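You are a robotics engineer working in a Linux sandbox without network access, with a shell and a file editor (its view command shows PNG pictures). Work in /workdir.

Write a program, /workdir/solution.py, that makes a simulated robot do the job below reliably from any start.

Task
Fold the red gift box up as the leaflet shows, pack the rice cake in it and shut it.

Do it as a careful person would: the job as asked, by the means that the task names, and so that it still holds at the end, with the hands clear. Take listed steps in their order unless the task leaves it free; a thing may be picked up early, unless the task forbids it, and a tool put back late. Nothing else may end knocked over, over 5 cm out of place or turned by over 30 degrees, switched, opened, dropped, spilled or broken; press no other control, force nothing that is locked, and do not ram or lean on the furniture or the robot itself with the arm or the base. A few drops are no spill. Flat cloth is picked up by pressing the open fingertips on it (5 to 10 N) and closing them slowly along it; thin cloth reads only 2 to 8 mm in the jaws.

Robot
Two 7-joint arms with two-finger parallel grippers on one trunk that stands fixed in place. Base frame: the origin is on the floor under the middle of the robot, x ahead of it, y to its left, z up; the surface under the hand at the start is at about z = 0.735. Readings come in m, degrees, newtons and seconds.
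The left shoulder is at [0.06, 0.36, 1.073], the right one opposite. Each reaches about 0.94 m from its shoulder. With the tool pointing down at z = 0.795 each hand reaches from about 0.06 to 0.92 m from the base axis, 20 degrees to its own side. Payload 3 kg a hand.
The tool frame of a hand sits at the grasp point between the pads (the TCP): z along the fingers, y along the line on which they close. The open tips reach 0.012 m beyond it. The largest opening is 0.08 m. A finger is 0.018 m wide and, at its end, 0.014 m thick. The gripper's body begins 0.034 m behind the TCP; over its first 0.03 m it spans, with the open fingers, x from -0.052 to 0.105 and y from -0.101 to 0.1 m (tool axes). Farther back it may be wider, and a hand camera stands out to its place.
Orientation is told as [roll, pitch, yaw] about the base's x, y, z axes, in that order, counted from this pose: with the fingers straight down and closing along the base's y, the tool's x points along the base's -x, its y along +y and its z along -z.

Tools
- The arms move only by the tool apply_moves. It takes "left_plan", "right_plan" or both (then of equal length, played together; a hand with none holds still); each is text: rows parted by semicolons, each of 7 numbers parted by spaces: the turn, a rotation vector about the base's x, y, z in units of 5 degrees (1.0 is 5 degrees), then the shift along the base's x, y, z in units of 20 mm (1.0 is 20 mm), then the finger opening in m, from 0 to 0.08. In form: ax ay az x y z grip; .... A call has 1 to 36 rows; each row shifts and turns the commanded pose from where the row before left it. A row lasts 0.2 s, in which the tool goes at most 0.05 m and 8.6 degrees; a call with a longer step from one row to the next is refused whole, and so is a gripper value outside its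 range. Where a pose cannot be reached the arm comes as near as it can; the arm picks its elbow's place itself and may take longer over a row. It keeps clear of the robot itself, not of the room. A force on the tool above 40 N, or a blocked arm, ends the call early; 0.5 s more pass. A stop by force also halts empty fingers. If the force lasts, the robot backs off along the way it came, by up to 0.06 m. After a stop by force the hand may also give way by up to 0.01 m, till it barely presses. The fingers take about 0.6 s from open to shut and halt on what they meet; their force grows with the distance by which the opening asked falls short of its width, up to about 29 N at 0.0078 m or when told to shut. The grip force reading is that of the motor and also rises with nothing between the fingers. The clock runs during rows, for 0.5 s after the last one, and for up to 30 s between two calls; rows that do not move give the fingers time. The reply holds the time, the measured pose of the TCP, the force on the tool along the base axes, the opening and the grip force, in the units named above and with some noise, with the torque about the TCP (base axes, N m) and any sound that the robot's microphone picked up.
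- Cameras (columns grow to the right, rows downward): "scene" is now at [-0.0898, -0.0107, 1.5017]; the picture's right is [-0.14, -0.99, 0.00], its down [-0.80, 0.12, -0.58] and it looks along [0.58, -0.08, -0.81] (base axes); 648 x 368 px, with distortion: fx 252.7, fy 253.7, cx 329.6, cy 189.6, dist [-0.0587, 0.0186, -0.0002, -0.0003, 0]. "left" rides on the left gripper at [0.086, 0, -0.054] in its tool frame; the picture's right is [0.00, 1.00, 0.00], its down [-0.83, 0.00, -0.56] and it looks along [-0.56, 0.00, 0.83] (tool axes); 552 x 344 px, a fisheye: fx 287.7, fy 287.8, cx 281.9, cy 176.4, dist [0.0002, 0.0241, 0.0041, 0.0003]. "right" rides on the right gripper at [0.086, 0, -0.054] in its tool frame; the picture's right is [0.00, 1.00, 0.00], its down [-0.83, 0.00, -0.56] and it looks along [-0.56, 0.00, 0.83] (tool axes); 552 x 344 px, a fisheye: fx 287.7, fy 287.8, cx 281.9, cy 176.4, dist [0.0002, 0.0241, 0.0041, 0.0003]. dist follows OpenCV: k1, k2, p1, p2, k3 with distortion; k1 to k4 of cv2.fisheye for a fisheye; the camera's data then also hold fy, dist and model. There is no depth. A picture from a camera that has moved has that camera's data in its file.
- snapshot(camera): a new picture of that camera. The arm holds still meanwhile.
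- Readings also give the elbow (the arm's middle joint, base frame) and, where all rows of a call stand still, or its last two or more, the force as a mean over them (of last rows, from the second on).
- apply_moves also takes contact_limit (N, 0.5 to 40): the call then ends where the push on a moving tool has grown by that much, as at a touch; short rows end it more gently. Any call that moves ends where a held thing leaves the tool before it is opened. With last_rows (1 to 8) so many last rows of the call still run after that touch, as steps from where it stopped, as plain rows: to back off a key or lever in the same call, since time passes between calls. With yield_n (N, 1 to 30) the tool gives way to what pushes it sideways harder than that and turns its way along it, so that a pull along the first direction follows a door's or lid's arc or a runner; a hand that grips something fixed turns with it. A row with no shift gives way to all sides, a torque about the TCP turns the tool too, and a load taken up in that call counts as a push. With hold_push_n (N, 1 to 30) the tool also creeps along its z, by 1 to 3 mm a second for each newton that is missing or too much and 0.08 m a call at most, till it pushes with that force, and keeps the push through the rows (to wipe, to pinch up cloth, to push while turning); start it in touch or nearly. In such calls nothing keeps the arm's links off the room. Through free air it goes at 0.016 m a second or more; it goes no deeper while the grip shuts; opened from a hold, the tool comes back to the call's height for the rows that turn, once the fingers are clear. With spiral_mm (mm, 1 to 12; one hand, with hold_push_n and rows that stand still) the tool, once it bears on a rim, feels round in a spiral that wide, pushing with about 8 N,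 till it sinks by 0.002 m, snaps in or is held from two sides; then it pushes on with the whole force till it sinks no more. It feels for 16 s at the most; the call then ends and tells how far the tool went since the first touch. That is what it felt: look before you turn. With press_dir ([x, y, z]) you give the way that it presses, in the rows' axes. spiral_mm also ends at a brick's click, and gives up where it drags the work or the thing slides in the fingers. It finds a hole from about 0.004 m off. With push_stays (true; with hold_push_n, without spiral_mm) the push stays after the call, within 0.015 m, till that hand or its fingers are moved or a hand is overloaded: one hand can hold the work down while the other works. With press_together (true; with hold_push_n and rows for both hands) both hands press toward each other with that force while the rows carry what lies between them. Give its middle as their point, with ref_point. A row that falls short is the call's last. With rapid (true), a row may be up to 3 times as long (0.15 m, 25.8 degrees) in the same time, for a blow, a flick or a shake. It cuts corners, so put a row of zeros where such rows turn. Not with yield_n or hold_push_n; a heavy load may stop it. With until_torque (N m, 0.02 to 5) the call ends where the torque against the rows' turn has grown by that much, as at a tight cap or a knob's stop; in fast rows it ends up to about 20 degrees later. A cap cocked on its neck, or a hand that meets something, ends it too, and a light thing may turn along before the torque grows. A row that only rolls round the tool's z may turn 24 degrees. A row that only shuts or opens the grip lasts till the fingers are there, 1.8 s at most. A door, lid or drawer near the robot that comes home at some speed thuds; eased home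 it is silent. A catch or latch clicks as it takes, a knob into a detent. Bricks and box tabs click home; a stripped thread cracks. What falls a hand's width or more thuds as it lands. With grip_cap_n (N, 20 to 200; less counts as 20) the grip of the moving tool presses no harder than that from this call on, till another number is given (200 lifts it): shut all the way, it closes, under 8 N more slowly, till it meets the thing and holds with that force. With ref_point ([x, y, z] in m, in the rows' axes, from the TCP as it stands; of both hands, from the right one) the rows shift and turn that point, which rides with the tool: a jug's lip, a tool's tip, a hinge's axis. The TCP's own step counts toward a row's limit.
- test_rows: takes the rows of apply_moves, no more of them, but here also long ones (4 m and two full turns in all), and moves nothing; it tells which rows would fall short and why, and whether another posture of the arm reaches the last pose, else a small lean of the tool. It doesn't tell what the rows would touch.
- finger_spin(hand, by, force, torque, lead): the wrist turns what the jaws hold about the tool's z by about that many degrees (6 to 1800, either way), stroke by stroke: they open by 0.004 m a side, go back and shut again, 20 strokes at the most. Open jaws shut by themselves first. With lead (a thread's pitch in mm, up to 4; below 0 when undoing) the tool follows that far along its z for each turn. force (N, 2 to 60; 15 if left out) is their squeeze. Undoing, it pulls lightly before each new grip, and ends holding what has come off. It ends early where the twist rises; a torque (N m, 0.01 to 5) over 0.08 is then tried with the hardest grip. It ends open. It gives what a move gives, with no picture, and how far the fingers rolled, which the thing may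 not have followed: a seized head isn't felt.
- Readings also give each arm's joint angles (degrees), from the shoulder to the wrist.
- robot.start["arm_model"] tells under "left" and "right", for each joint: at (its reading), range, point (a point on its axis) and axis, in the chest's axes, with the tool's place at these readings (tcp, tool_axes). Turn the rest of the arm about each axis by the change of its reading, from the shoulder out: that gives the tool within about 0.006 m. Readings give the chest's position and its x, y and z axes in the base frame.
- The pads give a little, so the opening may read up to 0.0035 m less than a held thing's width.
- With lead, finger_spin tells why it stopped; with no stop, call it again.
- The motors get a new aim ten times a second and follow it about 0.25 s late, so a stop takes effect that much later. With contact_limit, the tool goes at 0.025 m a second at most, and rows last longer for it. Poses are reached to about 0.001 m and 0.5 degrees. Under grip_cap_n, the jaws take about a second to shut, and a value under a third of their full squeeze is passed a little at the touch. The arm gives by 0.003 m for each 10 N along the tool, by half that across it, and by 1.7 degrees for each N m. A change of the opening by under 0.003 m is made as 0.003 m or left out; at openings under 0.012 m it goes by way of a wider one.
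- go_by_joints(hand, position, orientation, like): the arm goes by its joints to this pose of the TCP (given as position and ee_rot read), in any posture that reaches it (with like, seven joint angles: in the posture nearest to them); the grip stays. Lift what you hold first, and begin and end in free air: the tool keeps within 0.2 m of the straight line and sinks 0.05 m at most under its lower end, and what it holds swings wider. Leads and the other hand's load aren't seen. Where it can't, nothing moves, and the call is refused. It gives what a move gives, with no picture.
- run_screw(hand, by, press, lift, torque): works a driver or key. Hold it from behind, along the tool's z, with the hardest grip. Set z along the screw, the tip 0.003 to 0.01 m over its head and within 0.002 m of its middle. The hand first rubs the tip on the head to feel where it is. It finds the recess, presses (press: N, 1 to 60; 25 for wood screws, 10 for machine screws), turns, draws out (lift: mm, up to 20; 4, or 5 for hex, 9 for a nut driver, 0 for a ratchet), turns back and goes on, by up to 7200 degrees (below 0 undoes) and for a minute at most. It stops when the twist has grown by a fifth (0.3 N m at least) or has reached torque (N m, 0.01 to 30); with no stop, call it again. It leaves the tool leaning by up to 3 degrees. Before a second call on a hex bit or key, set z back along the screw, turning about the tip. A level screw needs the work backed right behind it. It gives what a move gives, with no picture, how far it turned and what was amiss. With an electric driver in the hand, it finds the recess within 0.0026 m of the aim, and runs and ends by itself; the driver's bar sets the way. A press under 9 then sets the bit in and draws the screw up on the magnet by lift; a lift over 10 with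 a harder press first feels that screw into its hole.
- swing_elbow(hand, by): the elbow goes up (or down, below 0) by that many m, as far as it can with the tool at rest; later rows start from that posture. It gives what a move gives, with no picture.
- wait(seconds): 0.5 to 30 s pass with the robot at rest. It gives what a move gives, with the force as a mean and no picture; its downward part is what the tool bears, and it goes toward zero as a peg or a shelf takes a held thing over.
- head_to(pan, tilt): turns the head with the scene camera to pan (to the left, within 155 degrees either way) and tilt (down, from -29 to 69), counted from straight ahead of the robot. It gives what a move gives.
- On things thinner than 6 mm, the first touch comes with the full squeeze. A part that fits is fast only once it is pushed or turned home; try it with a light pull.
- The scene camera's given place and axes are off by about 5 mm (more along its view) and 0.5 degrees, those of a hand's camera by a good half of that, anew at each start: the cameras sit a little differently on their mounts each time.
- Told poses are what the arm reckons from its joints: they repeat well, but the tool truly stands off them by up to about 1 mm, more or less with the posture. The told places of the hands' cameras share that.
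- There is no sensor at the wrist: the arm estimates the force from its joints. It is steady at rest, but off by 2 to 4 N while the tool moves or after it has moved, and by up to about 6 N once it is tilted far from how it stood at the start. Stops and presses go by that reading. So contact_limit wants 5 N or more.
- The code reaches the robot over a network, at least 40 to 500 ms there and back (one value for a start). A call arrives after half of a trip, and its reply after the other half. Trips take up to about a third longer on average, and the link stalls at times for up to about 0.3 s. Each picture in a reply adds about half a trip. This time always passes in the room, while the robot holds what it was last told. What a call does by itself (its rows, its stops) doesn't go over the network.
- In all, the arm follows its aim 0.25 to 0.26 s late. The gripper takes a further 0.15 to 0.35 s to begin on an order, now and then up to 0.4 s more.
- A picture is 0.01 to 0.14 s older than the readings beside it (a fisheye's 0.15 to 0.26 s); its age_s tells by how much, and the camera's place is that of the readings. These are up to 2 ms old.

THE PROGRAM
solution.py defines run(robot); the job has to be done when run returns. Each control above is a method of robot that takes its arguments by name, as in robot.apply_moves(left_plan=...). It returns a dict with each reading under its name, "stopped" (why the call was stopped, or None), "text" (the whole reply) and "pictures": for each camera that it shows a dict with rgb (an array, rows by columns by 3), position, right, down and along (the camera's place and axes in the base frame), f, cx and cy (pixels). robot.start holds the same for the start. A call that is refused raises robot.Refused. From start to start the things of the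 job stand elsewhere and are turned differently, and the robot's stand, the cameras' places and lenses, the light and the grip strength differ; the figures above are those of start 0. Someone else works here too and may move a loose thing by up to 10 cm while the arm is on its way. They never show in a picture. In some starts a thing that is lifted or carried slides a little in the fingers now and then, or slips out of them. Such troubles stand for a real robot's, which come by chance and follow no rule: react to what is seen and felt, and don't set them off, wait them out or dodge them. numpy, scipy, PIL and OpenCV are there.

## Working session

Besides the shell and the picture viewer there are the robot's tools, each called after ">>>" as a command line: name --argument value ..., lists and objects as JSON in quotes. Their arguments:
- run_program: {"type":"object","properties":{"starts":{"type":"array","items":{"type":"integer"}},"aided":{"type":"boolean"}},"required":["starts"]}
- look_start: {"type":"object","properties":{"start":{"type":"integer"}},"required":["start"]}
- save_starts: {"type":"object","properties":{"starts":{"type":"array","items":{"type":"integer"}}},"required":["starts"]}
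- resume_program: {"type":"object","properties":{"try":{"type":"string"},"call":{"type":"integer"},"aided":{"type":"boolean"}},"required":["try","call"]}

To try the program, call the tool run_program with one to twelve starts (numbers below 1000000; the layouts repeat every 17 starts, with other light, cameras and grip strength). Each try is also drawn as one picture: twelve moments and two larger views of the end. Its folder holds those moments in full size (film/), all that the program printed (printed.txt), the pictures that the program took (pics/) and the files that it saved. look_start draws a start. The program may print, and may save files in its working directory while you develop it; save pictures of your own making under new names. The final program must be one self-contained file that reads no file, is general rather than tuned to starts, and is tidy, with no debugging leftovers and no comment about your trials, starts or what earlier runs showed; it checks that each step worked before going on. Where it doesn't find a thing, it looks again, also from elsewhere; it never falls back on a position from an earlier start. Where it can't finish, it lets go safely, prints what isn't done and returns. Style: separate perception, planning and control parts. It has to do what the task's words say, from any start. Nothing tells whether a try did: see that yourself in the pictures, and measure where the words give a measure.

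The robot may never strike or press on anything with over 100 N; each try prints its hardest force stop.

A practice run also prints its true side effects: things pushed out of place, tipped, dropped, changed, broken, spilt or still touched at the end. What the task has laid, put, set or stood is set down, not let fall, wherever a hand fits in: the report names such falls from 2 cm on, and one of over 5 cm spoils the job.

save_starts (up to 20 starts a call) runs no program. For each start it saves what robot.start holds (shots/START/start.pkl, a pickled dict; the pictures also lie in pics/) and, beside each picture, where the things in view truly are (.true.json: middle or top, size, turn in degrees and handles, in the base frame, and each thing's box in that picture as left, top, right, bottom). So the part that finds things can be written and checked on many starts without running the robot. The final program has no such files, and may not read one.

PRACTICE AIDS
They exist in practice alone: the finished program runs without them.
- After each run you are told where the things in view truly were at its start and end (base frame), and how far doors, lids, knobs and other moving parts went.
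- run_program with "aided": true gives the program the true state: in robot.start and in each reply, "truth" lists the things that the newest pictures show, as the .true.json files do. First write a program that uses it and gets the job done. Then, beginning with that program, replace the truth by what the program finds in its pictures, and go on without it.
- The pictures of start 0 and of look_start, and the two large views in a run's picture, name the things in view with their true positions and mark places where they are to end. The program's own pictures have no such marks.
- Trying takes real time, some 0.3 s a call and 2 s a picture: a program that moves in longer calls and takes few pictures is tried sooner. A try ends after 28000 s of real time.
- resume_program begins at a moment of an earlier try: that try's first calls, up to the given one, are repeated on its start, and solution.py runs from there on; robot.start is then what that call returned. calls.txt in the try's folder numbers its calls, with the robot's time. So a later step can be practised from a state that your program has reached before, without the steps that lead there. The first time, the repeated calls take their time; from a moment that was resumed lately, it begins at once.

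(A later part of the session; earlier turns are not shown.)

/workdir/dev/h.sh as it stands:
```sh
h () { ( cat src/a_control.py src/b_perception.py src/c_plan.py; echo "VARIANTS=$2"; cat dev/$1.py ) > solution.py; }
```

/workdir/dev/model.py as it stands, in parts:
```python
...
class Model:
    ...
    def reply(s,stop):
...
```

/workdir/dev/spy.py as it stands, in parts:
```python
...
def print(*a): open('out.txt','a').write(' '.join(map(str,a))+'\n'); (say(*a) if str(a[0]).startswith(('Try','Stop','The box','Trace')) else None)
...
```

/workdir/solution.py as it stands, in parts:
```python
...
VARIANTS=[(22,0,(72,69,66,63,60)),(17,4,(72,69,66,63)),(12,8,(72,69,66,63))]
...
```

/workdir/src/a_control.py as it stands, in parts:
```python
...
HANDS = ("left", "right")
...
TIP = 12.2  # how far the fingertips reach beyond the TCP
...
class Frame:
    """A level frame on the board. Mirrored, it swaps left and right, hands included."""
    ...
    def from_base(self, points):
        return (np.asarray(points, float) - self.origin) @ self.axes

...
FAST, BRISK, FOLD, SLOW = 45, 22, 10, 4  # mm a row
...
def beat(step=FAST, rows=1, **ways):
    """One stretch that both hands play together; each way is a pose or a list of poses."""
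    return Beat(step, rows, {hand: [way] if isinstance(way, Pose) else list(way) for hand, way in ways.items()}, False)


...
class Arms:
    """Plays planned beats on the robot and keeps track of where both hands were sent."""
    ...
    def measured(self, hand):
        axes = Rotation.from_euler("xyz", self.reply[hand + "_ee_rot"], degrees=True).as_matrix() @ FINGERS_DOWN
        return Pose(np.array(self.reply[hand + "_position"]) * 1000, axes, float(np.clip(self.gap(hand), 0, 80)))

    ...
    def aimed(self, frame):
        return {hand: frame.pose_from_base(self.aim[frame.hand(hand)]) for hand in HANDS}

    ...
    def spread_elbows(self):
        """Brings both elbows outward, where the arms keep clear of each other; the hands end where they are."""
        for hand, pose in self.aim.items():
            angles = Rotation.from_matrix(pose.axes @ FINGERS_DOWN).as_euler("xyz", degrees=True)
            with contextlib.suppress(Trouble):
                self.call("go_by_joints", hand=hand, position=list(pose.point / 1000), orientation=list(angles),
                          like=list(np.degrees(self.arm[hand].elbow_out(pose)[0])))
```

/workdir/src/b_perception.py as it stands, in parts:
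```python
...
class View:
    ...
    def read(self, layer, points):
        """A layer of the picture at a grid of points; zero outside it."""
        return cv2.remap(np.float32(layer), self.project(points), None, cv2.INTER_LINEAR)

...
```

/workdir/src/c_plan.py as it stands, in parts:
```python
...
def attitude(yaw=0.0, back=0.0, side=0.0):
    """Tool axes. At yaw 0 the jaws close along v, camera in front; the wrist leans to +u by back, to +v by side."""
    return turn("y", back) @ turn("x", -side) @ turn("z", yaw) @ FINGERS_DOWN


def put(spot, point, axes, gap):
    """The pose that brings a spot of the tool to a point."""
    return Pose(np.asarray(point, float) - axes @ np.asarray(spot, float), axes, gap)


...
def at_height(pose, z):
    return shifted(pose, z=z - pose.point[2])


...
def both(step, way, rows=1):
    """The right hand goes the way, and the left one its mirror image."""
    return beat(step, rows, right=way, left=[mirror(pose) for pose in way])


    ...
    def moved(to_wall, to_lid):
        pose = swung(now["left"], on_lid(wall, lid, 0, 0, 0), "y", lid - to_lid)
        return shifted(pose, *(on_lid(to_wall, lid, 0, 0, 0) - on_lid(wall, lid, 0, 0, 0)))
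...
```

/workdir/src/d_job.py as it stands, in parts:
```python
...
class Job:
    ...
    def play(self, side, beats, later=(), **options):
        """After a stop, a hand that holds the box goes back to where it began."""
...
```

```bash
cd /workdir && cat > dev/h3.py <<'E'

def run(robot):
    A=Arms(robot); out=open('out.txt','w')
    T=lambda: [t for t in A.reply['truth'] if t['name']=='rice cake'][0]
    def frame():
        c=T(); return Frame(np.array(c['centre'])*1000,(c['yaw']+180)%180-90)
    f=frame()
    def rep(tag,g=None):
        g=g or f
        R=A.reply; t=[t for t in R['truth'] if t['name']=='rice cake']
        print('   ',tag,'/'.join('%.1f,%.1f'%tuple((np.array(R[h+'_force'])@g.axes)[1:]) for h in HANDS),'d%.1f'%(500*np.linalg.norm(np.subtract(R['left_position'],R['right_position']))),'g%.1f'%(500*(R['left_finger_gap']+R['right_finger_gap'])),
              t and '%s t%d y%d'%(np.int32(np.round(g.from_base(np.array(t[0]['centre'])*1000))),t[0]['tilt'],(t[0]['yaw']-g.yaw)%180-90),(R['stopped'] or '')[:60],file=out,flush=True)
    def end(v,z,lean,pitch,gap): return put((-9,0,TIP),(0,-v,z-20.5),attitude(90,back=-pitch,side=-lean),gap)
    A.spread_elbows()
    A.play(f,[beat(BRISK,left=at_height(A.aimed(f)['left'],90))])
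    A.play(f,[both(FAST,[end(90,110,6,0,10)])._replace(free=True)])
    try:
      for z,k,vs in VARIANTS:
        f=frame(); print(z,k,':',file=out)
        A.play(f,[both(BRISK,[end(82,z,*k)]),beat(rows=2)]); rep('0')
        for v in vs:
            A.play(f,[both(SLOW,[end(v,z,*k)]),beat(rows=2)]); rep('v%g'%v)
        A.play(f,[both(FOLD,[end(v,z+40,*k)]),beat(rows=2)]); rep('lift')
        g=f.moved(-40,-60,0,25)
        A.play(g,[both(BRISK,[end(v,z+40,*k)]),beat(rows=2)]); rep('moved',g)
        A.play(f,[both(BRISK,[end(v,z+40,*k)]),beat(rows=10)]); rep('back')
        down=max(3,40-f.from_base(np.array(T()['centre'])*1000)[2]+3)
        A.play(f,[both(FOLD,[end(v,z+down,*k)]),both(SLOW,[end(v,z+down,*k[:2],50)]),beat(rows=2)]); rep('opened')
        A.play(f,[both(FOLD,[end(v,z+70,*k[:2],50)])]); rep('up')
        A.play(f,[both(FOLD,[end(84,z+70,*k)])])
    except Trouble as t: print(t,file=out)
E
. dev/h.sh; h h3 "[(20,(5,0,8),(68,65,62)),(20,(5,14,16),(66,62)),(26,(5,14,8),(66,62))]"
```

```text
(no output)
```

>>> resume_program --try "054_start217" --call 4 --aided true

```text
start 217: the program ran to its end; ended at 75 s after 34 calls; force stops 0; side effects: none; picture: runs/082_start217/film.png
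truly, at the start (base frame, m): red gift box middle [0.42, -0.109, 0.745], turned -89.0 degrees; rice cake middle [0.524, 0.124, 0.765], turned -92.0 degrees; red gift box inside top [0.424, -0.109, 0.747], turned -89.0 degrees; red gift box right inner wall middle [0.425, -0.302, 0.745], turned to -0.0 degrees (shut 90.0, open 0.0); red gift box right wall top middle [0.424, -0.27, 0.745], turned to -0.0 degrees (shut 90.0, open 0.0); red gift box right outer wall middle [0.423, -0.237, 0.745], turned to 0.0 degrees (shut 90.0, open 0.0); red gift box right back ear middle [0.497, -0.222, 0.745], turned to 0.0 degrees (shut 90.0, open 0.0); red gift box right front ear middle [0.348, -0.226, 0.745], turned to -0.0 degrees (shut 90.0, open 0.0); red gift box right lid wing middle [0.572, -0.214, 0.745], turned to 0.0 degrees (shut 90.0, open 0.0); red gift box left inner wall middle [0.415, 0.083, 0.745], turned to -0.0 degrees (shut 90.0, open 0.0); red gift box back wall middle [0.496, -0.107, 0.745], turned to -0.0 degrees (shut 90.0, open 0.0); red gift box left wall top middle [0.416, 0.051, 0.745], turned to -0.0 degrees (shut 90.0, open 0.0); red gift box front wall middle [0.344, -0.111, 0.745], turned to 0.0 degrees (shut 90.0, open 0.0); red gift box left back ear middle [0.491, 0.008, 0.745], turned to 0.0 degrees (shut 90.0, open 0.0); red gift box left lid wing middle [0.567, 0.003, 0.745], turned to 0.0 degrees (shut 90.0, open 0.0); red gift box left outer wall middle [0.417, 0.019, 0.745], turned to 0.0 degrees (shut 90.0, open 0.0)
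truly, at the end (base frame, m): red gift box middle [0.42, -0.109, 0.745], turned -89.0 degrees; rice cake middle [0.527, 0.125, 0.765], turned -90.0 degrees; red gift box inside top [0.424, -0.109, 0.747], turned -89.0 degrees; red gift box left back ear middle [0.491, 0.008, 0.745], turned to 0.0 degrees (shut 90.0, open 0.0); red gift box left lid wing middle [0.567, 0.003, 0.745], turned to 0.0 degrees (shut 90.0, open 0.0); red gift box left outer wall middle [0.417, 0.019, 0.745], turned to 0.0 degrees (shut 90.0, open 0.0); red gift box left wall top middle [0.416, 0.051, 0.745], turned to -0.0 degrees (shut 90.0, open 0.0); red gift box left inner wall middle [0.415, 0.083, 0.745], turned to -0.0 degrees (shut 90.0, open 0.0); red gift box back wall middle [0.496, -0.107, 0.745], turned to -0.0 degrees (shut 90.0, open 0.0); red gift box lid middle [0.57, -0.106, 0.745], turned to -0.0 degrees (shut 90.0, open 0.0); gift box work board middle [0.605, -0.105, 0.739], turned -89.0 degrees; red gift box tuck flap middle [0.641, -0.104, 0.745], turned to -0.0 degrees (shut 90.0, open 0.0); red gift box left front ear middle [0.342, 0.004, 0.745], turned to -0.0 degrees (shut 90.0, open 0.0); red gift box front wall middle [0.344, -0.111, 0.745], turned to 0.0 degrees (shut 90.0, open 0.0); red gift box right lid wing middle [0.572, -0.214, 0.745], turned to 0.0 degrees (shut 90.0, open 0.0); red gift box right back ear middle [0.497, -0.222, 0.745], turned to 0.0 degrees (shut 90.0, open 0.0)
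truly, parts that move: red gift box right inner wall turns from 90 (shut) to 0 (open) degrees: -0 at the start, -0 to -0 on the way, -0 at the end; red gift box right wall top turns from 90 (shut) to 0 (open) degrees: -0 at the start, -0 to -0 on the way, -0 at the end; red gift box right outer wall turns from 90 (shut) to 0 (open) degrees: 0 at the start, 0 to 0 on the way, 0 at the end; red gift box right back ear turns from 90 (shut) to 0 (open) degrees: 0 at the start, 0 to 0 on the way, 0 at the end; red gift box right front ear turns from 90 (shut) to 0 (open) degrees: -0 at the start, -0 to -0 on the way, -0 at the end; red gift box right lid wing turns from 90 (shut) to 0 (open) degrees: 0 at the start, 0 to 0 on the way, 0 at the end; red gift box left inner wall turns from 90 (shut) to 0 (open) degrees: -0 at the start, -0 to -0 on the way, -0 at the end; red gift box back wall turns from 90 (shut) to 0 (open) degrees: -0 at the start, -0 to -0 on the way, -0 at the end
```

```bash
cd /workdir && cat $(ls -d runs/* | tail -1)/out.txt
```

```text
20 (5, 0, 8) :
    0 -0.2,0.4/-1.7,-0.4 d92.3 g7.8 [0 0 0] t0 y0 
    v68 0.5,0.1/-1.8,-0.2 d78.2 g7.8 [0 0 0] t0 y0 
    v65 1.8,-1.9/-3.9,0.8 d75.6 g7.8 [0 0 0] t0 y0 
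    v62 1.4,-1.1/-4.2,-1.1 d73.1 g7.8 [0 0 0] t0 y0 
    lift -1.4,-2.4/-0.4,2.1 d72.2 g7.8 [0 0 0] t0 y1 
    moved -1.1,1.0/-1.6,2.4 d72.4 g7.8 [62 37  0] t0 y-24 
    back -1.3,-0.1/-0.4,0.5 d71.9 g7.8 [0 0 0] t0 y1 
    opened -2.0,-0.3/-1.0,0.7 d71.8 g49.9 [0 0 0] t0 y1 
    up -2.5,-0.7/0.4,1.3 d72.0 g49.9 [0 0 0] t0 y1 
20 (5, 14, 16) :
    0 -2.5,2.7/0.7,2.0 d91.6 g16.2 [0 0 0] t0 y0 
    v66 1.6,-2.0/-3.7,2.6 d76.7 g16.2 [1 0 0] t0 y1 
    v62 5.2,-1.0/-5.7,1.6 d73.2 g16.2 [2 0 0] t0 y1 
    lift -1.3,-0.5/-0.4,1.0 d71.7 g16.2 [2 0 0] t0 y1 
    moved -0.0,-0.1/-1.2,2.4 d71.6 g16.2 [63 37  0] t0 y-24 
    back -0.9,-1.0/-0.7,-0.8 d71.9 g16.2 [2 0 0] t0 y1 
    opened -1.5,-0.9/0.9,1.1 d71.8 g50.2 [2 0 0] t0 y1 
    up -2.2,-0.3/-0.5,0.8 d72.1 g50.2 [2 0 0] t0 y1 
26 (5, 14, 8) :
    0 -2.1,0.2/-0.4,0.5 d91.9 g8.4 [0 0 0] t0 y0 
    v66 3.5,-1.8/-4.2,2.0 d76.3 g8.4 [0 0 0] t0 y0 
    v62 2.0,0.1/-3.8,0.8 d73.1 g8.4 [0 0 0] t0 y1 
    lift -1.4,-0.2/-2.2,1.4 d71.6 g8.4 [1 1 0] t0 y0 
    moved -0.9,0.1/-0.7,0.1 d71.3 g8.4 [63 38  0] t0 y-25 
    back -0.2,-0.7/-3.4,2.0 d71.5 g8.4 [1 1 0] t0 y0 
    opened -0.4,-1.1/-0.7,0.2 d71.5 g49.8 [1 1 0] t0 y0 
    up 1.4,-0.4/0.0,0.3 d71.4 g49.8 [1 1 0] t0 y0 
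```

```bash
cd /workdir && python3 - <<'E'
s=open('dev/h3.py').read()
s=s.replace("""        A.play(f,[both(FOLD,[end(v,z+40,*k)]),beat(rows=2)]); rep('lift')
        g=f.moved(-40,-60,0,25)
        A.play(g,[both(BRISK,[end(v,z+40,*k)]),beat(rows=2)]); rep('moved',g)
        A.play(f,[both(BRISK,[end(v,z+40,*k)]),beat(rows=10)]); rep('back')
""","""        A.play(f,[both(SLOW,[end(v,z+12,*k)]),beat(rows=2)]); rep('lift12')
        A.play(f,[both(FOLD,[end(v,z+40,*k)]),beat(rows=2)]); rep('lift40')
        if f.from_base(np.array(T()['centre'])*1000)[2]>20:
          g=f.moved(-40,-60,0,25)
          A.play(g,[both(BRISK,[end(v,z+40,*k)]),beat(rows=2)]); rep('moved',g)
          A.play(f,[both(BRISK,[end(v,z+40,*k)]),beat(rows=10)]); rep('back')
""")
open('dev/h3.py','w').write(s)
E
. dev/h.sh; h h3 "[(20,(2,0,0),(62,58,55)),(14,(3,0,8),(62,58)),(20,(0,14,16),(62,58))]"
```

```text
(no output)
```

>>> resume_program --try "054_start217" --call 4 --aided true

```text
start 217: the program ran to its end; ended at 61 s after 30 calls; force stops 0; side effects: none; picture: runs/083_start217/film.png
truly, at the start (base frame, m): red gift box middle [0.42, -0.109, 0.745], turned -89.0 degrees; rice cake middle [0.524, 0.124, 0.765], turned -92.0 degrees; red gift box inside top [0.424, -0.109, 0.747], turned -89.0 degrees; red gift box right inner wall middle [0.425, -0.302, 0.745], turned to -0.0 degrees (shut 90.0, open 0.0); red gift box right wall top middle [0.424, -0.27, 0.745], turned to -0.0 degrees (shut 90.0, open 0.0); red gift box right outer wall middle [0.423, -0.237, 0.745], turned to 0.0 degrees (shut 90.0, open 0.0); red gift box right back ear middle [0.497, -0.222, 0.745], turned to 0.0 degrees (shut 90.0, open 0.0); red gift box right front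 ear middle [0.348, -0.226, 0.745], turned to -0.0 degrees (shut 90.0, open 0.0); red gift box right lid wing middle [0.572, -0.214, 0.745], turned to 0.0 degrees (shut 90.0, open 0.0); red gift box left inner wall middle [0.415, 0.083, 0.745], turned to -0.0 degrees (shut 90.0, open 0.0); red gift box back wall middle [0.496, -0.107, 0.745], turned to -0.0 degrees (shut 90.0, open 0.0); red gift box left wall top middle [0.416, 0.051, 0.745], turned to -0.0 degrees (shut 90.0, open 0.0); red gift box front wall middle [0.344, -0.111, 0.745], turned to 0.0 degrees (shut 90.0, open 0.0); red gift box left back ear middle [0.491, 0.008, 0.745], turned to 0.0 degrees (shut 90.0, open 0.0); red gift box left lid wing middle [0.567, 0.003, 0.745], turned to 0.0 degrees (shut 90.0, open 0.0); red gift box left outer wall middle [0.417, 0.019, 0.745], turned to 0.0 degrees (shut 90.0, open 0.0)
truly, at the end (base frame, m): red gift box middle [0.42, -0.109, 0.745], turned -89.0 degrees; rice cake middle [0.523, 0.13, 0.765], turned -92.0 degrees; red gift box inside top [0.424, -0.109, 0.747], turned -89.0 degrees; red gift box left lid wing middle [0.567, 0.003, 0.745], turned to 0.0 degrees (shut 90.0, open 0.0); red gift box left back ear middle [0.491, 0.008, 0.745], turned to 0.0 degrees (shut 90.0, open 0.0); red gift box left outer wall middle [0.417, 0.019, 0.745], turned to 0.0 degrees (shut 90.0, open 0.0); red gift box left wall top middle [0.416, 0.051, 0.745], turned to -0.0 degrees (shut 90.0, open 0.0); red gift box left inner wall middle [0.415, 0.083, 0.745], turned to -0.0 degrees (shut 90.0, open 0.0); red gift box lid middle [0.57, -0.106, 0.745], turned to -0.0 degrees (shut 90.0, open 0.0); red gift box back wall middle [0.496, -0.107, 0.745], turned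 to -0.0 degrees (shut 90.0, open 0.0); gift box work board middle [0.605, -0.105, 0.739], turned -89.0 degrees; red gift box tuck flap middle [0.641, -0.104, 0.745], turned to -0.0 degrees (shut 90.0, open 0.0); red gift box left front ear middle [0.342, 0.004, 0.745], turned to -0.0 degrees (shut 90.0, open 0.0); red gift box front wall middle [0.344, -0.111, 0.745], turned to 0.0 degrees (shut 90.0, open 0.0); red gift box right lid wing middle [0.572, -0.214, 0.745], turned to 0.0 degrees (shut 90.0, open 0.0); red gift box right back ear middle [0.497, -0.222, 0.745], turned to 0.0 degrees (shut 90.0, open 0.0)
truly, parts that move: red gift box right inner wall turns from 90 (shut) to 0 (open) degrees: -0 at the start, -0 to -0 on the way, -0 at the end; red gift box right wall top turns from 90 (shut) to 0 (open) degrees: -0 at the start, -0 to -0 on the way, -0 at the end; red gift box right outer wall turns from 90 (shut) to 0 (open) degrees: 0 at the start, 0 to 0 on the way, 0 at the end; red gift box right back ear turns from 90 (shut) to 0 (open) degrees: 0 at the start, 0 to 0 on the way, 0 at the end; red gift box right front ear turns from 90 (shut) to 0 (open) degrees: -0 at the start, -0 to -0 on the way, -0 at the end; red gift box right lid wing turns from 90 (shut) to 0 (open) degrees: 0 at the start, 0 to 0 on the way, 0 at the end; red gift box left inner wall turns from 90 (shut) to 0 (open) degrees: -0 at the start, -0 to -0 on the way, -0 at the end; red gift box back wall turns from 90 (shut) to 0 (open) degrees: -0 at the start, -0 to -0 on the way, -0 at the end
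```

```bash
cd /workdir && cat $(ls -d runs/* | tail -1)/out.txt
```

```text
20 (2, 0, 0) :
    0 -0.8,1.0/0.2,2.4 d91.2 g0.0 [0 0 0] t0 y0 
    v62 3.9,0.7/-5.0,-0.2 d72.7 g0.0 [0 0 0] t0 y1 
    v58 4.7,2.2/-4.9,0.1 d69.1 g0.0 [0 0 0] t0 y1 
    v55 6.7,-0.7/-7.7,1.1 d66.7 g0.0 [0 1 0] t0 y1 
    lift12 4.3,0.9/-6.5,1.2 d66.8 g0.0 [2 1 0] t0 y0 
    lift40 -2.2,0.1/-0.9,0.7 d64.0 g0.0 [1 1 0] t0 y1 
    opened -0.8,-2.5/-1.2,1.6 d64.0 g50.0 [1 1 0] t0 y1 
    up -0.7,-1.3/0.0,0.3 d64.3 g50.0 [1 1 0] t0 y1 
14 (3, 0, 8) :
    0 -2.2,-0.4/0.4,1.0 d91.3 g8.0 [0 0 0] t0 y0 
    v62 3.7,2.9/-5.9,1.1 d73.2 g8.0 [0 0 0] t0 y0 
    v58 6.4,1.5/-5.8,5.2 d69.5 g8.0 [0 0 0] t0 y0 
    lift12 4.9,-0.3/-5.0,-0.2 d69.1 g8.0 [4 0 2] t20 y1 
    lift40 -1.4,-2.1/-1.2,0.8 d67.0 g8.0 [12  1  0] t0 y0 
    opened -0.8,-0.9/-1.1,0.9 d67.6 g50.0 [12  1  0] t0 y0 
    up -1.6,-1.4/-1.5,0.5 d67.6 g50.0 [12  1  0] t0 y0 
20 (0, 14, 16) :
    0 -1.5,0.8/-1.6,2.4 d90.8 g16.1 [0 0 0] t0 y0 
    v62 4.5,0.0/-5.4,1.0 d72.7 g16.1 [0 1 0] t0 y2 
    v58 6.2,0.0/-6.8,0.4 d69.4 g16.1 [0 2 0] t1 y2 
    lift12 3.2,-2.6/-5.7,-0.2 d68.9 g16.1 [-3  3  2] t16 y3 
    lift40 -2.8,0.2/-1.1,-0.5 d67.3 g16.1 [-14   4   0] t0 y-1 
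    opened -0.5,-0.4/-0.6,1.0 d67.0 g50.1 [-14   4   0] t0 y-1 
    up -1.5,-0.4/-0.1,-0.7 d67.0 g50.1 [-14   4   0] t0 y-1 
```

```bash
cd /workdir && python3 - <<'E'
s=open('dev/h3.py').read()
s=s.replace("""    def end(v,z,lean,pitch,gap): return put((-9,0,TIP),(0,-v,z-20.5),attitude(90,back=-pitch,side=-lean),gap)
""","""    def end(v,z,lean,pitch,gap):
        if T1: return put((0,54,TIP),(0,-v,z-20.5),attitude(0,back=-pitch,side=-lean),80)
        return put((-9,0,TIP),(0,-v,z-20.5),attitude(90,back=-pitch,side=-lean),gap)
    def short():
        a=A.aim; m={h:A.measured(h) for h in HANDS}
        return (np.linalg.norm(m['left'].point-m['right'].point)-np.linalg.norm(a['left'].point-a['right'].point))/2
""")
s=s.replace("""        for v in vs:
            A.play(f,[both(SLOW,[end(v,z,*k)]),beat(rows=2)]); rep('v%g'%v)
""","""        s0=short()
        for v in vs:
            A.play(f,[both(SLOW,[end(v,z,*k)]),beat(rows=2)]); rep('v%g s%.1f'%(v,short()-s0))
            if short()-s0>1.3: break
""").replace("rep('lift40')","rep('lift40 s%.1f'%(short()-s0))").replace("both(SLOW,[end(v,z+down,*k[:2],50)])","both(SLOW,[end(80 if T1 else v,z+down,*k[:2],50)])").replace("end(v,z+70,*k[:2],50)","end(80 if T1 else v,z+70,*k[:2],50)")
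open('dev/h3.py','w').write(s)
E
. dev/h.sh; h h3 "[(20,(3,0,24),(68,65,62,59,56)),(20,(3,0,31),(67,64,61,58,55,52)),(24,(3,14,28),(67,64,61,58,55))];T1=0"
```

```text
(no output)
```

>>> resume_program --try "054_start217" --call 4 --aided true

```text
start 217: the program ran to its end; ended at 65 s after 35 calls; force stops 0; side effects: none; picture: runs/084_start217/film.png
truly, at the start (base frame, m): red gift box middle [0.42, -0.109, 0.745], turned -89.0 degrees; rice cake middle [0.524, 0.124, 0.765], turned -92.0 degrees; red gift box inside top [0.424, -0.109, 0.747], turned -89.0 degrees; red gift box right inner wall middle [0.425, -0.302, 0.745], turned to -0.0 degrees (shut 90.0, open 0.0); red gift box right wall top middle [0.424, -0.27, 0.745], turned to -0.0 degrees (shut 90.0, open 0.0); red gift box right outer wall middle [0.423, -0.237, 0.745], turned to 0.0 degrees (shut 90.0, open 0.0); red gift box right back ear middle [0.497, -0.222, 0.745], turned to 0.0 degrees (shut 90.0, open 0.0); red gift box right front ear middle [0.348, -0.226, 0.745], turned to -0.0 degrees (shut 90.0, open 0.0); red gift box right lid wing middle [0.572, -0.214, 0.745], turned to 0.0 degrees (shut 90.0, open 0.0); red gift box left inner wall middle [0.415, 0.083, 0.745], turned to -0.0 degrees (shut 90.0, open 0.0); red gift box back wall middle [0.496, -0.107, 0.745], turned to -0.0 degrees (shut 90.0, open 0.0); red gift box left wall top middle [0.416, 0.051, 0.745], turned to -0.0 degrees (shut 90.0, open 0.0); red gift box front wall middle [0.344, -0.111, 0.745], turned to 0.0 degrees (shut 90.0, open 0.0); red gift box left back ear middle [0.491, 0.008, 0.745], turned to 0.0 degrees (shut 90.0, open 0.0); red gift box left lid wing middle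 [0.567, 0.003, 0.745], turned to 0.0 degrees (shut 90.0, open 0.0); red gift box left outer wall middle [0.417, 0.019, 0.745], turned to 0.0 degrees (shut 90.0, open 0.0)
truly, at the end (base frame, m): red gift box middle [0.42, -0.109, 0.745], turned -89.0 degrees; rice cake middle [0.53, 0.129, 0.765], turned -110.0 degrees; red gift box inside top [0.424, -0.109, 0.747], turned -89.0 degrees; red gift box left back ear middle [0.491, 0.008, 0.745], turned to 0.0 degrees (shut 90.0, open 0.0); red gift box left lid wing middle [0.567, 0.003, 0.745], turned to 0.0 degrees (shut 90.0, open 0.0); red gift box left outer wall middle [0.417, 0.019, 0.745], turned to 0.0 degrees (shut 90.0, open 0.0); red gift box left wall top middle [0.416, 0.051, 0.745], turned to -0.0 degrees (shut 90.0, open 0.0); red gift box left inner wall middle [0.415, 0.083, 0.745], turned to -0.0 degrees (shut 90.0, open 0.0); red gift box back wall middle [0.496, -0.107, 0.745], turned to -0.0 degrees (shut 90.0, open 0.0); red gift box left front ear middle [0.342, 0.004, 0.745], turned to -0.0 degrees (shut 90.0, open 0.0); red gift box lid middle [0.57, -0.106, 0.745], turned to -0.0 degrees (shut 90.0, open 0.0); gift box work board middle [0.605, -0.105, 0.739], turned -89.0 degrees; red gift box tuck flap middle [0.641, -0.104, 0.745], turned to -0.0 degrees (shut 90.0, open 0.0); red gift box front wall middle [0.344, -0.111, 0.745], turned to 0.0 degrees (shut 90.0, open 0.0); red gift box right back ear middle [0.497, -0.222, 0.745], turned to 0.0 degrees (shut 90.0, open 0.0); red gift box right lid wing middle [0.572, -0.214, 0.745], turned to 0.0 degrees (shut 90.0, open 0.0)
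truly, parts that move: red gift box right inner wall turns from 90 (shut) to 0 (open) degrees: -0 at the start, -0 to -0 on the way, -0 at the end; red gift box right wall top turns from 90 (shut) to 0 (open) degrees: -0 at the start, -0 to -0 on the way, -0 at the end; red gift box right outer wall turns from 90 (shut) to 0 (open) degrees: 0 at the start, 0 to 0 on the way, 0 at the end; red gift box right back ear turns from 90 (shut) to 0 (open) degrees: 0 at the start, 0 to 0 on the way, 0 at the end; red gift box right front ear turns from 90 (shut) to 0 (open) degrees: -0 at the start, -0 to -0 on the way, -0 at the end; red gift box right lid wing turns from 90 (shut) to 0 (open) degrees: 0 at the start, 0 to 0 on the way, 0 at the end; red gift box left inner wall turns from 90 (shut) to 0 (open) degrees: -0 at the start, -0 to -0 on the way, -0 at the end; red gift box back wall turns from 90 (shut) to 0 (open) degrees: -0 at the start, -0 to -0 on the way, -0 at the end
```

```bash
cd /workdir && cat $(ls -d runs/* | tail -1)/out.txt
```

```text
20 (3, 0, 24) :
    0 -2.5,-0.6/0.0,3.0 d91.7 g24.2 [0 0 0] t0 y0 
    v68 s0.3 4.1,-0.2/-1.8,1.4 d78.1 g24.2 [0 0 0] t0 y0 
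    v65 s0.4 2.6,-1.0/-2.9,1.2 d75.1 g24.4 [-1  0  0] t0 y3 
    v62 s0.9 3.8,-0.5/-4.6,1.9 d72.7 g24.4 [-3  0  0] t0 y3 
    v59 s1.1 3.5,-0.5/-6.0,1.4 d69.8 g24.4 [-3  0  0] t0 y3 
    v56 s2.2 5.6,0.2/-5.5,0.9 d67.9 g24.4 [-4  0  0] t0 y2 
    lift12 5.0,-1.6/-8.0,0.0 d67.0 g24.4 [-1  0  0] t0 y-1 
    lift40 s-0.2 -0.6,-0.7/-2.0,0.9 d65.5 g24.2 [-1  0  0] t0 y-2 
    opened -0.8,0.5/-0.4,0.1 d65.4 g50.3 [-1  0  0] t0 y-2 
    up -0.7,-1.6/0.2,2.1 d65.9 g50.3 [-1  0  0] t0 y-2 
20 (3, 0, 31) :
    0 -2.2,-0.7/-0.6,1.6 d91.4 g31.4 [0 0 0] t0 y0 
    v67 s1.1 2.0,0.3/-1.4,2.2 d77.5 g31.4 [-1  0  0] t0 y-1 
    v64 s1.0 2.8,0.6/-4.2,1.6 d74.3 g31.4 [-1  0  0] t0 y-2 
    v61 s0.8 4.3,0.1/-3.7,0.4 d71.2 g31.4 [-2 -1  0] t0 y-5 
    v58 s1.4 2.5,1.6/-4.2,-0.1 d68.8 g31.4 [ 1 -1  0] t0 y-12 
    lift12 3.8,-0.4/-4.1,0.8 d68.3 g31.4 [ 2 -1  0] t0 y-13 
    lift40 s0.5 -1.4,-1.1/-0.1,1.5 d67.8 g31.4 [ 2 -1  0] t0 y-13 
    opened -1.6,-0.8/-0.2,0.7 d67.5 g50.3 [ 2 -1  0] t0 y-13 
    up -0.3,0.8/0.9,0.2 d68.2 g50.3 [ 2 -1  0] t0 y-13 
24 (3, 14, 28) :
    0 -0.9,1.3/0.8,-0.5 d91.6 g28.2 [0 0 0] t0 y0 
    v67 s0.6 3.3,-1.2/-4.3,1.2 d77.2 g28.4 [-1  1  0] t0 y0 
    v64 s0.8 1.9,-0.7/-3.7,0.7 d74.3 g28.4 [-1  1  0] t0 y0 
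    v61 s1.4 4.4,-0.6/-4.1,-0.5 d72.0 g28.4 [-1  0  0] t0 y0 
    lift12 -0.5,0.2/-1.9,0.3 d70.4 g28.2 [3 7 0] t0 y-3 
    lift40 s-0.1 -1.7,0.0/0.3,1.4 d70.4 g28.2 [3 7 0] t0 y-3 
    opened -1.3,-0.7/0.2,0.1 d70.3 g50.3 [3 7 0] t0 y-3 
    up -0.5,-1.2/0.2,0.6 d70.7 g50.3 [3 7 0] t0 y-3 
```

```bash
cd /workdir && . dev/h.sh; h h3 "[(22,(5,0,80),(66,62,59)),(26,(0,0,80),(66,62,59)),(18,(5,10,80),(66,62))];T1=1"
```

```text
(no output)
```

>>> resume_program --try "054_start217" --call 4 --aided true

```text
start 217: the program ran to its end; ended at 81 s after 36 calls; force stops 0; side effects: none; picture: runs/085_start217/film.png
truly, at the start (base frame, m): red gift box middle [0.42, -0.109, 0.745], turned -89.0 degrees; rice cake middle [0.524, 0.124, 0.765], turned -92.0 degrees; red gift box inside top [0.424, -0.109, 0.747], turned -89.0 degrees; red gift box right inner wall middle [0.425, -0.302, 0.745], turned to -0.0 degrees (shut 90.0, open 0.0); red gift box right wall top middle [0.424, -0.27, 0.745], turned to -0.0 degrees (shut 90.0, open 0.0); red gift box right outer wall middle [0.423, -0.237, 0.745], turned to 0.0 degrees (shut 90.0, open 0.0); red gift box right back ear middle [0.497, -0.222, 0.745], turned to 0.0 degrees (shut 90.0, open 0.0); red gift box right front ear middle [0.348, -0.226, 0.745], turned to -0.0 degrees (shut 90.0, open 0.0); red gift box right lid wing middle [0.572, -0.214, 0.745], turned to 0.0 degrees (shut 90.0, open 0.0); red gift box left inner wall middle [0.415, 0.083, 0.745], turned to -0.0 degrees (shut 90.0, open 0.0); red gift box back wall middle [0.496, -0.107, 0.745], turned to -0.0 degrees (shut 90.0, open 0.0); red gift box left wall top middle [0.416, 0.051, 0.745], turned to -0.0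 degrees (shut 90.0, open 0.0); red gift box front wall middle [0.344, -0.111, 0.745], turned to 0.0 degrees (shut 90.0, open 0.0); red gift box left back ear middle [0.491, 0.008, 0.745], turned to 0.0 degrees (shut 90.0, open 0.0); red gift box left lid wing middle [0.567, 0.003, 0.745], turned to 0.0 degrees (shut 90.0, open 0.0); red gift box left outer wall middle [0.417, 0.019, 0.745], turned to 0.0 degrees (shut 90.0, open 0.0)
truly, at the end (base frame, m): red gift box middle [0.42, -0.109, 0.745], turned -89.0 degrees; rice cake middle [0.546, 0.124, 0.765], turned -91.0 degrees; red gift box inside top [0.424, -0.109, 0.747], turned -89.0 degrees; red gift box left back ear middle [0.491, 0.008, 0.745], turned to 0.0 degrees (shut 90.0, open 0.0); red gift box left lid wing middle [0.567, 0.003, 0.745], turned to 0.0 degrees (shut 90.0, open 0.0); red gift box back wall middle [0.496, -0.107, 0.745], turned to -0.0 degrees (shut 90.0, open 0.0); red gift box lid middle [0.57, -0.106, 0.745], turned to -0.0 degrees (shut 90.0, open 0.0); red gift box left outer wall middle [0.417, 0.019, 0.745], turned to 0.0 degrees (shut 90.0, open 0.0); gift box work board middle [0.605, -0.105, 0.739], turned -89.0 degrees; red gift box left wall top middle [0.416, 0.051, 0.745], turned to -0.0 degrees (shut 90.0, open 0.0); red gift box tuck flap middle [0.641, -0.104, 0.745], turned to -0.0 degrees (shut 90.0, open 0.0); red gift box left inner wall middle [0.415, 0.083, 0.745], turned to -0.0 degrees (shut 90.0, open 0.0); red gift box left front ear middle [0.342, 0.004, 0.745], turned to -0.0 degrees (shut 90.0, open 0.0); red gift box right lid wing middle [0.572, -0.214, 0.745], turned to 0.0 degrees (shut 90.0, open 0.0); red gift box front wall middle [0.344, -0.111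, 0.745], turned to 0.0 degrees (shut 90.0, open 0.0); red gift box right back ear middle [0.497, -0.222, 0.745], turned to 0.0 degrees (shut 90.0, open 0.0)
truly, parts that move: red gift box right inner wall turns from 90 (shut) to 0 (open) degrees: -0 at the start, -0 to -0 on the way, -0 at the end; red gift box right wall top turns from 90 (shut) to 0 (open) degrees: -0 at the start, -0 to -0 on the way, -0 at the end; red gift box right outer wall turns from 90 (shut) to 0 (open) degrees: 0 at the start, 0 to 0 on the way, 0 at the end; red gift box right back ear turns from 90 (shut) to 0 (open) degrees: 0 at the start, 0 to 0 on the way, 0 at the end; red gift box right front ear turns from 90 (shut) to 0 (open) degrees: -0 at the start, -0 to -0 on the way, -0 at the end; red gift box right lid wing turns from 90 (shut) to 0 (open) degrees: 0 at the start, 0 to 0 on the way, 0 at the end; red gift box left inner wall turns from 90 (shut) to 0 (open) degrees: -0 at the start, -0 to -0 on the way, -0 at the end; red gift box back wall turns from 90 (shut) to 0 (open) degrees: -0 at the start, -0 to -0 on the way, -0 at the end
```

```bash
cd /workdir && cat $(ls -d runs/* | tail -1)/out.txt
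```

```text
22 (5, 0, 80) :
    0 -2.0,-0.3/0.6,-0.4 d137.4 g80.0 [0 0 0] t0 y0 
    v66 s1.0 3.3,-0.9/-4.8,0.5 d122.4 g79.7 [0 0 0] t0 y0 
    v62 s1.4 4.2,-0.6/-4.8,0.8 d118.7 g79.6 [0 0 0] t0 y0 
    lift12 1.2,-1.9/-3.7,-0.8 d117.7 g79.8 [ 0  0 11] t1 y0 
    lift40 s0.3 2.1,-2.8/-2.6,0.2 d117.7 g79.8 [ 0  1 36] t11 y0 
    moved 2.2,-1.4/-4.6,0.4 d117.5 g79.8 [ 0  0 34] t17 y0 
    back 1.4,-2.7/-3.6,0.6 d117.6 g79.8 [ 1  1 34] t18 y0 
    opened -2.1,-1.1/0.6,0.7 d135.1 g80.0 [8 0 0] t0 y1 
    up 0.8,-1.8/-1.0,0.4 d135.4 g80.0 [8 0 0] t0 y1 
26 (0, 0, 80) :
    0 -1.2,-0.8/-1.8,1.3 d136.6 g80.0 [0 0 0] t0 y0 
    v66 s1.3 3.8,-0.7/-4.2,2.0 d121.9 g79.7 [-1  0 -1] t0 y0 
    v62 s1.5 3.8,-0.9/-4.3,1.0 d118.1 g79.6 [0 1 0] t1 y0 
    lift12 1.4,-2.2/-2.3,-0.5 d117.1 g79.8 [-1  1 11] t0 y0 
    lift40 s0.5 2.2,-2.8/-3.1,0.7 d117.1 g79.8 [-1  1 39] t1 y0 
    moved 2.2,-1.5/-4.9,-0.5 d116.8 g79.8 [ 0  2 38] t1 y0 
    back -0.5,-2.0/-3.0,-1.4 d117.1 g79.8 [ 0  1 38] t2 y0 
    opened -2.4,-1.1/0.2,2.0 d134.4 g80.0 [0 0 0] t0 y0 
    up 1.0,0.1/-0.5,0.9 d134.5 g80.0 [0 0 0] t0 y0 
18 (5, 10, 80) :
    0 -2.2,0.8/-0.6,-0.8 d137.2 g80.0 [0 0 0] t0 y0 
    v66 s1.3 3.8,-2.3/-5.0,0.6 d122.5 g79.8 [0 0 0] t0 y0 
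    v62 s1.3 5.0,-0.8/-5.7,2.4 d118.5 g79.6 [0 0 0] t0 y0 
    lift12 1.6,-3.3/-2.7,1.6 d117.9 g79.8 [0 1 9] t5 y0 
    lift40 s0.6 1.7,-1.1/-3.2,-1.8 d117.8 g79.8 [ 0  1 34] t20 y0 
    moved 3.1,-2.3/-2.8,-0.9 d117.4 g79.8 [ 0  0 33] t26 y0 
    back 2.7,-1.2/-1.9,-0.9 d117.5 g79.8 [ 2  0 31] t33 y0 
    opened -0.9,1.0/-0.8,0.4 d135.3 g80.0 [14  0  0] t0 y0 
    up 0.8,-0.7/-0.8,2.3 d135.4 g80.0 [14  0  0] t0 y0 
```

```bash
cd /workdir; ls runs/046_start102 runs/053_start204 runs/036_start0; sed -n 1,60p dev/spy.py; head -c 600 runs/046_start102/log.jsonl
```

```text
runs/036_start0:
calls.txt
film
film.png
log.jsonl
looks.jsonl
out.txt
pics
printed.txt
solution.py
state.jsonl

runs/046_start102:
calls.txt
film
film.png
log.jsonl
looks.jsonl
out.txt
pics
printed.txt
solution.py
state.jsonl

runs/053_start204:
calls.txt
film
film.png
log.jsonl
looks.jsonl
out.txt
pics
printed.txt
solution.py
state.jsonl

# ---- development driver ----
import json,traceback,time
say=print
def print(*a): open('out.txt','a').write(' '.join(map(str,a))+'\n'); (say(*a) if str(a[0]).startswith(('Try','Stop','The box','Trace')) else None)
np.set_printoptions(precision=0,suppress=True,linewidth=200)
LONG={'F':'front wall','B':'back wall','Lid':'lid','T':'tuck flap'}
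for n_,w_ in (('l','left'),('r','right')):
    LONG.update({n_+'fe':w_+' front ear',n_+'be':w_+' back ear',n_+'w':w_+' lid wing',n_+'o':w_+' outer wall',n_+'t':w_+' wall top',n_+'i':w_+' inner wall'})
SH={v:k for k,v in LONG.items()}
def dump(f,d): open(f,'a').write(json.dumps(d,default=lambda a:a.tolist() if hasattr(a,'tolist') else [a.origin,a.yaw])+'\n')
class Spy:
    def __init__(s,robot):
        s.robot=robot; s.start=robot.start; s.Refused=robot.Refused; s.n=RESUME['n'] if RESUME else 0; s.things={}; s.when={}; s.notes=[]; s.see(robot.start); s.was={}
    def see(s,r):
        for t in r.get('truth',[]): k=t['name'].replace('red gift box ',''); s.things[k]=t; s.when[k]=s.n
    def __getattr__(s,name):
        def call(**k):
            r=getattr(s.robot,name)(**k); s.n+=1; s.see(r); s.notes+=['HOP']*(name in('go_by_joints','swing_elbow'))
            for l in r['text'].split('\n') if name!='snapshot' else ():
                key=l.split(':')[0]
                if not(key.startswith(('left_','right_','chest','head','time_s','stopped','stops so')) or 'allow a turn' in key): s.notes.append(l[:160])
            if r.get('stopped'): s.notes.append('STOP '+r['stopped'][:110])
            dump('log.jsonl',{'n':s.n,'call':name,'args':k,**{k:v for k,v in r.items() if k not in('pictures','arm_model')}})
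            return r
        return call
    def box(s):
        b=s.things['red gift box']; return Box(Frame((b['centre'][0]*1000,b['centre'][1]*1000,744),b['yaw']+90),{c:s.things.get(c,{'now':0})['now'] for c in CREASES})
    def cake(s): c=s.things['rice cake']; return Cake(np.array(c['centre'])*1000,c['yaw'],0)
    def fresh(s,k): return s.when.get(k,-9)>s.n-3
    def line(s,f):
        if 'red gift box' not in s.things: return ''
        b=s.box(); A=b.angles; t=' '.join('%s=%.0f'%(SH[k],A[k]) for k in CREASES if abs(A[k]-s.was.get(k,0))>2); s.was={k:(v if abs(v-s.was.get(k,0))>2 else s.was.get(k,0)) for k,v in A.items()}
        return 'd%s y%.0f t%d | %s'%(f.from_base(b.frame.origin)[:2],b.frame.yaw-f.yaw,s.things['red gift box']['tilt'],t)
NAMES=[]
def named(n,f):
    def w(*a,**k):
        r=f(*a,**k)
        if isinstance(r,list) and r and isinstance(r[0],Beat): NAMES.append(n)
        return r
    return w
for n_ in PLANS: globals()[n_]=named(n_,globals()[n_])
play0=Arms.play
def play(s,f,beats,later=(),**k):
    name='+'.join(NAMES)+('~' if f.side<0 else ''); NAMES.clear(); SPY.notes=[]; err=''
    try: play0(s,f,beats,later,**k)
    except Trouble as e: err=' TROUBLE '+str(e)[:160]; raise
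    finally:
        R=s.reply; g=JOB.box.frame if JOB.box else GROUND
        print('%d %s t=%.0f %s | %s %s%s'%(SPY.n,name,R['time_s'],SPY.line(g),' '.join('%s%s g%.1f/%.0f'%(h[0],np.array(R[h+'_force'])@g.axes,R[h+'_finger_gap']*1000,R[h+'_grip_force']) for h in HANDS),' '.join(SPY.notes),err))
Arms.play=play
def guarded(f,*a):
    try: return f(*a)
    except Exception: print(traceback.format_exc())
def berr(b,t): return np.r_[t.frame.from_base(b.frame.origin)[:2],b.frame.yaw-t.frame.yaw]
locate0,find_cake0,held0,inside0,calibrate0=locate_box,find_cake,find_held_cake,cake_is_inside,Eyes.calibrate
def locate_box(guess,views,changed,*a):
    t0=time.process_time(); b=guarded(locate0,guess,views,changed,*a); dt=time.process_time()-t0
    dump('looks.jsonl',{'n':SPY.n,'what':'box','guess':guess,'changed':changed,'more':a,'mounts':JOB.eyes.mounts,'got':b})
    if not SPY.things:
{"n": 1, "call": "go_by_joints", "args": {"hand": "left", "position": [0.4088, 0.0339, 1.0699], "orientation": [0.0, 0.0, 0.0], "like": [-76.99389375736483, 21.64626261341482, 124.21793651910168, 131.33282443143426, -20.06866289683157, 62.73431178967694, 58.6698122244088]}, "stopped": null, "text": "time_s: 4.2\nleft_position: [0.4089, 0.0338, 1.07]\nleft_ee_rot: [-0.1, 0.1, 0.2]\nleft_force: [-1.1, 0.6, -2.3]\nleft_ft_torque: [-0.07, -0.37, -0.14]\nleft_finger_gap: 0.0799\nleft_grip_force: 0.0\nleft_joint angles: [-74.0, 23.4, 121.7, 131.1, -22.0, 63.5, 60.4]\nleft_elbow: [0.151, 0.4229, 1.38
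```

```bash
cd /workdir && cat > dev/c1.py <<'E'
import json,glob,numpy as np,os
for d in sorted(glob.glob('runs/036_*')+glob.glob('runs/046_*')+glob.glob('runs/053_*')):
    if not os.path.exists(d+'/log.jsonl'): continue
    last=None; ev=[]; box=None; at=None; lb=None
    for l in open(d+'/log.jsonl'):
        e=json.loads(l); T={t['name']:t for t in e.get('truth',[])}
        c=T.get('rice cake'); b=T.get('red gift box')
        if b:
            if lb is not None and e['n']<16 and np.linalg.norm(np.subtract(b['centre'],lb['centre']))>0.02: ev.append('BOX n%d'%e['n'])
            lb=box=b
        if not c or 'left_position' not in e: continue
        dl=np.linalg.norm(np.subtract(c['centre'],e['left_position']))
        if last is not None and at is None:
            m=np.subtract(c['centre'],last['centre'])*1000
            if np.linalg.norm(m)>8: ev.append('n%d t%.0f d%s dyaw%.0f hand%.0f'%(e['n'],e['time_s'],np.int32(m),c['yaw']-last['yaw'],dl*1000))
        if at is None and dl<0.02 and e['left_finger_gap']<0.05 and e['n']>60: at=(e['n'],c,box)
        last=c
    s=''
    if at:
        n,c,b=at; a=np.radians(b['yaw']+90); m=np.subtract(c['centre'],b['centre'])[:2]*1000
        s='pick n%d box(%.0f,%.0f) u%.0f v%.0f phi%.0f z%.0f'%(n,b['centre'][0]*1000,b['centre'][1]*1000,m@[np.cos(a),np.sin(a)],m@[-np.sin(a),np.cos(a)],(c['yaw']-b['yaw']+90)%180-90,c['centre'][2]*1000)
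    st=int(d.split('start')[1]); print(d[5:8],st,'L%d'%(st%17),s,'|',ev[:4])
E
python3 dev/c1.py
```

```text
036 0 L0  | ['n29 t34 d[ 0  3 19] dyaw2 hand1', 'n30 t39 d[102  69 -28] dyaw2 hand109']
036 10 L10 pick n165 box(465,-167) u108 v397 phi-87 z776 | ['n28 t37 d[-1  2 19] dyaw1 hand6', 'n29 t45 d[ 75 113 -28] dyaw166 hand109', 'n165 t344 d[ 1  2 20] dyaw0 hand6']
036 11 L11 pick n146 box(465,-159) u116 v284 phi-23 z785 | ['BOX n14', 'n146 t314 d[-3  1 20] dyaw0 hand5']
036 12 L12 pick n154 box(477,-217) u-12 v398 phi-90 z775 | ['BOX n15', 'n154 t281 d[ 0  0 19] dyaw0 hand6']
036 13 L13 pick n149 box(464,-181) u54 v307 phi-1 z784 | ['BOX n14', 'n149 t272 d[-1  1 19] dyaw0 hand5']
036 14 L14 pick n142 box(459,-230) u76 v413 phi-69 z765 | ['BOX n14']
036 15 L15  | ['BOX n15']
036 2 L2 pick n147 box(449,-162) u69 v420 phi-45 z785 | ['BOX n15', 'n147 t312 d[ 1 -1 20] dyaw0 hand6']
036 4 L4 pick n149 box(465,-251) u7 v388 phi82 z784 | ['n149 t297 d[ 0  1 19] dyaw1 hand6']
036 6 L6 pick n147 box(459,-204) u59 v305 phi-25 z784 | ['BOX n14', 'n147 t256 d[-1  0 19] dyaw1 hand6']
036 7 L7  | ['n28 t28 d[ 2  0 20] dyaw0 hand5', 'n29 t34 d[ 27 248 -29] dyaw-4 hand109']
036 9 L9 pick n148 box(461,-164) u79 v278 phi38 z784 | ['BOX n14', 'n148 t274 d[-2  0 19] dyaw-2 hand6']
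046 102 L0 pick n183 box(465,-163) u120 v317 phi-88 z775 | ['n19 t26 d[ 43 -15   0] dyaw0 hand83', 'n23 t29 d[ 45 -16   0] dyaw0 hand68', 'n32 t38 d[ 0 -1 20] dyaw-1 hand5', 'n33 t42 d[ 15 102 -29] dyaw5 hand110']
046 103 L1 pick n147 box(467,-164) u74 v396 phi-37 z780 | ['BOX n15', 'n147 t258 d[ 0  0 19] dyaw0 hand8']
046 105 L3 pick n155 box(451,-200) u90 v231 phi57 z784 | ['n155 t353 d[-1 -1 19] dyaw-1 hand5']
046 106 L4 pick n153 box(469,-239) u-3 v376 phi82 z785 | ['n153 t267 d[ 0  1 20] dyaw0 hand5']
046 107 L5  | ['BOX n14']
046 109 L7 pick n172 box(548,-45) u23 v418 phi-38 z771 | ['n28 t28 d[ 1  0 19] dyaw-1 hand7', 'n29 t34 d[ 29 252 -28] dyaw-3 hand109', 'n172 t308 d[ 1 -3 15] dyaw1 hand12']
046 110 L8 pick n150 box(459,-197) u12 v410 phi-70 z775 | ['BOX n14', 'n150 t320 d[ 1 -1 19] dyaw0 hand7']
046 112 L10 pick n170 box(460,-162) u112 v388 phi-85 z776 | ['n28 t32 d[ 0  1 20] dyaw1 hand4', 'n29 t40 d[ 80 110 -29] dyaw166 hand109', 'n170 t305 d[ 0  0 20] dyaw1 hand4']
046 114 L12 pick n150 box(469,-212) u-17 v391 phi-88 z775 | ['BOX n14', 'n150 t276 d[ 0 -2 19] dyaw0 hand7']
046 116 L14 pick n150 box(437,-146) u77 v336 phi-65 z765 | ['BOX n15']
046 117 L15 pick n154 box(440,-222) u44 v338 phi44 z785 | ['BOX n14', 'n154 t313 d[ 0  0 20] dyaw0 hand6']
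046 118 L16 pick n148 box(470,-164) u136 v412 phi59 z780 | ['BOX n14', 'n148 t284 d[-1 -1 19] dyaw0 hand5']
053 204 L0 pick n173 box(463,-161) u115 v321 phi-86 z775 | ['n27 t32 d[ 1  1 20] dyaw0 hand5', 'n28 t37 d[100  71 -29] dyaw4 hand110', 'n173 t323 d[-1  1 19] dyaw1 hand4']
053 206 L2 pick n150 box(443,-166) u88 v423 phi-47 z784 | ['n150 t279 d[ 0  1 19] dyaw0 hand7']
053 207 L3  | ['BOX n14']
053 209 L5 pick n149 box(468,-163) u132 v306 phi-78 z785 | ['BOX n14', 'n149 t257 d[ 0  0 20] dyaw0 hand3']
053 210 L6 pick n146 box(456,-209) u72 v309 phi-28 z785 | ['BOX n14', 'n146 t254 d[-1  1 20] dyaw0 hand6']
053 211 L7 pick n172 box(554,-46) u23 v420 phi-40 z775 | ['n28 t37 d[ 1  0 20] dyaw-1 hand6', 'n29 t43 d[ 29 251 -29] dyaw-3 hand109', 'n172 t349 d[ 0  0 19] dyaw0 hand10']
053 213 L9 pick n147 box(468,-156) u66 v270 phi40 z785 | ['BOX n15', 'n147 t274 d[-3 -1 20] dyaw-1 hand5']
053 214 L10 pick n61 box(385,-126) u128 v235 phi-72 z765 | []
053 215 L11 pick n149 box(471,-163) u116 v286 phi-23 z784 | ['BOX n15', 'n149 t276 d[-2  1 19] dyaw1 hand6']
053 217 L13 pick n151 box(473,-187) u35 v313 phi0 z765 | []
053 218 L14 pick n147 box(442,-144) u89 v331 phi-68 z784 | ['BOX n14', 'n147 t274 d[-1  1 19] dyaw0 hand5']
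053 219 L15 pick n158 box(444,-229) u42 v343 phi42 z783 | ['BOX n15', 'n158 t328 d[-3 -1 18] dyaw-1 hand6']
```

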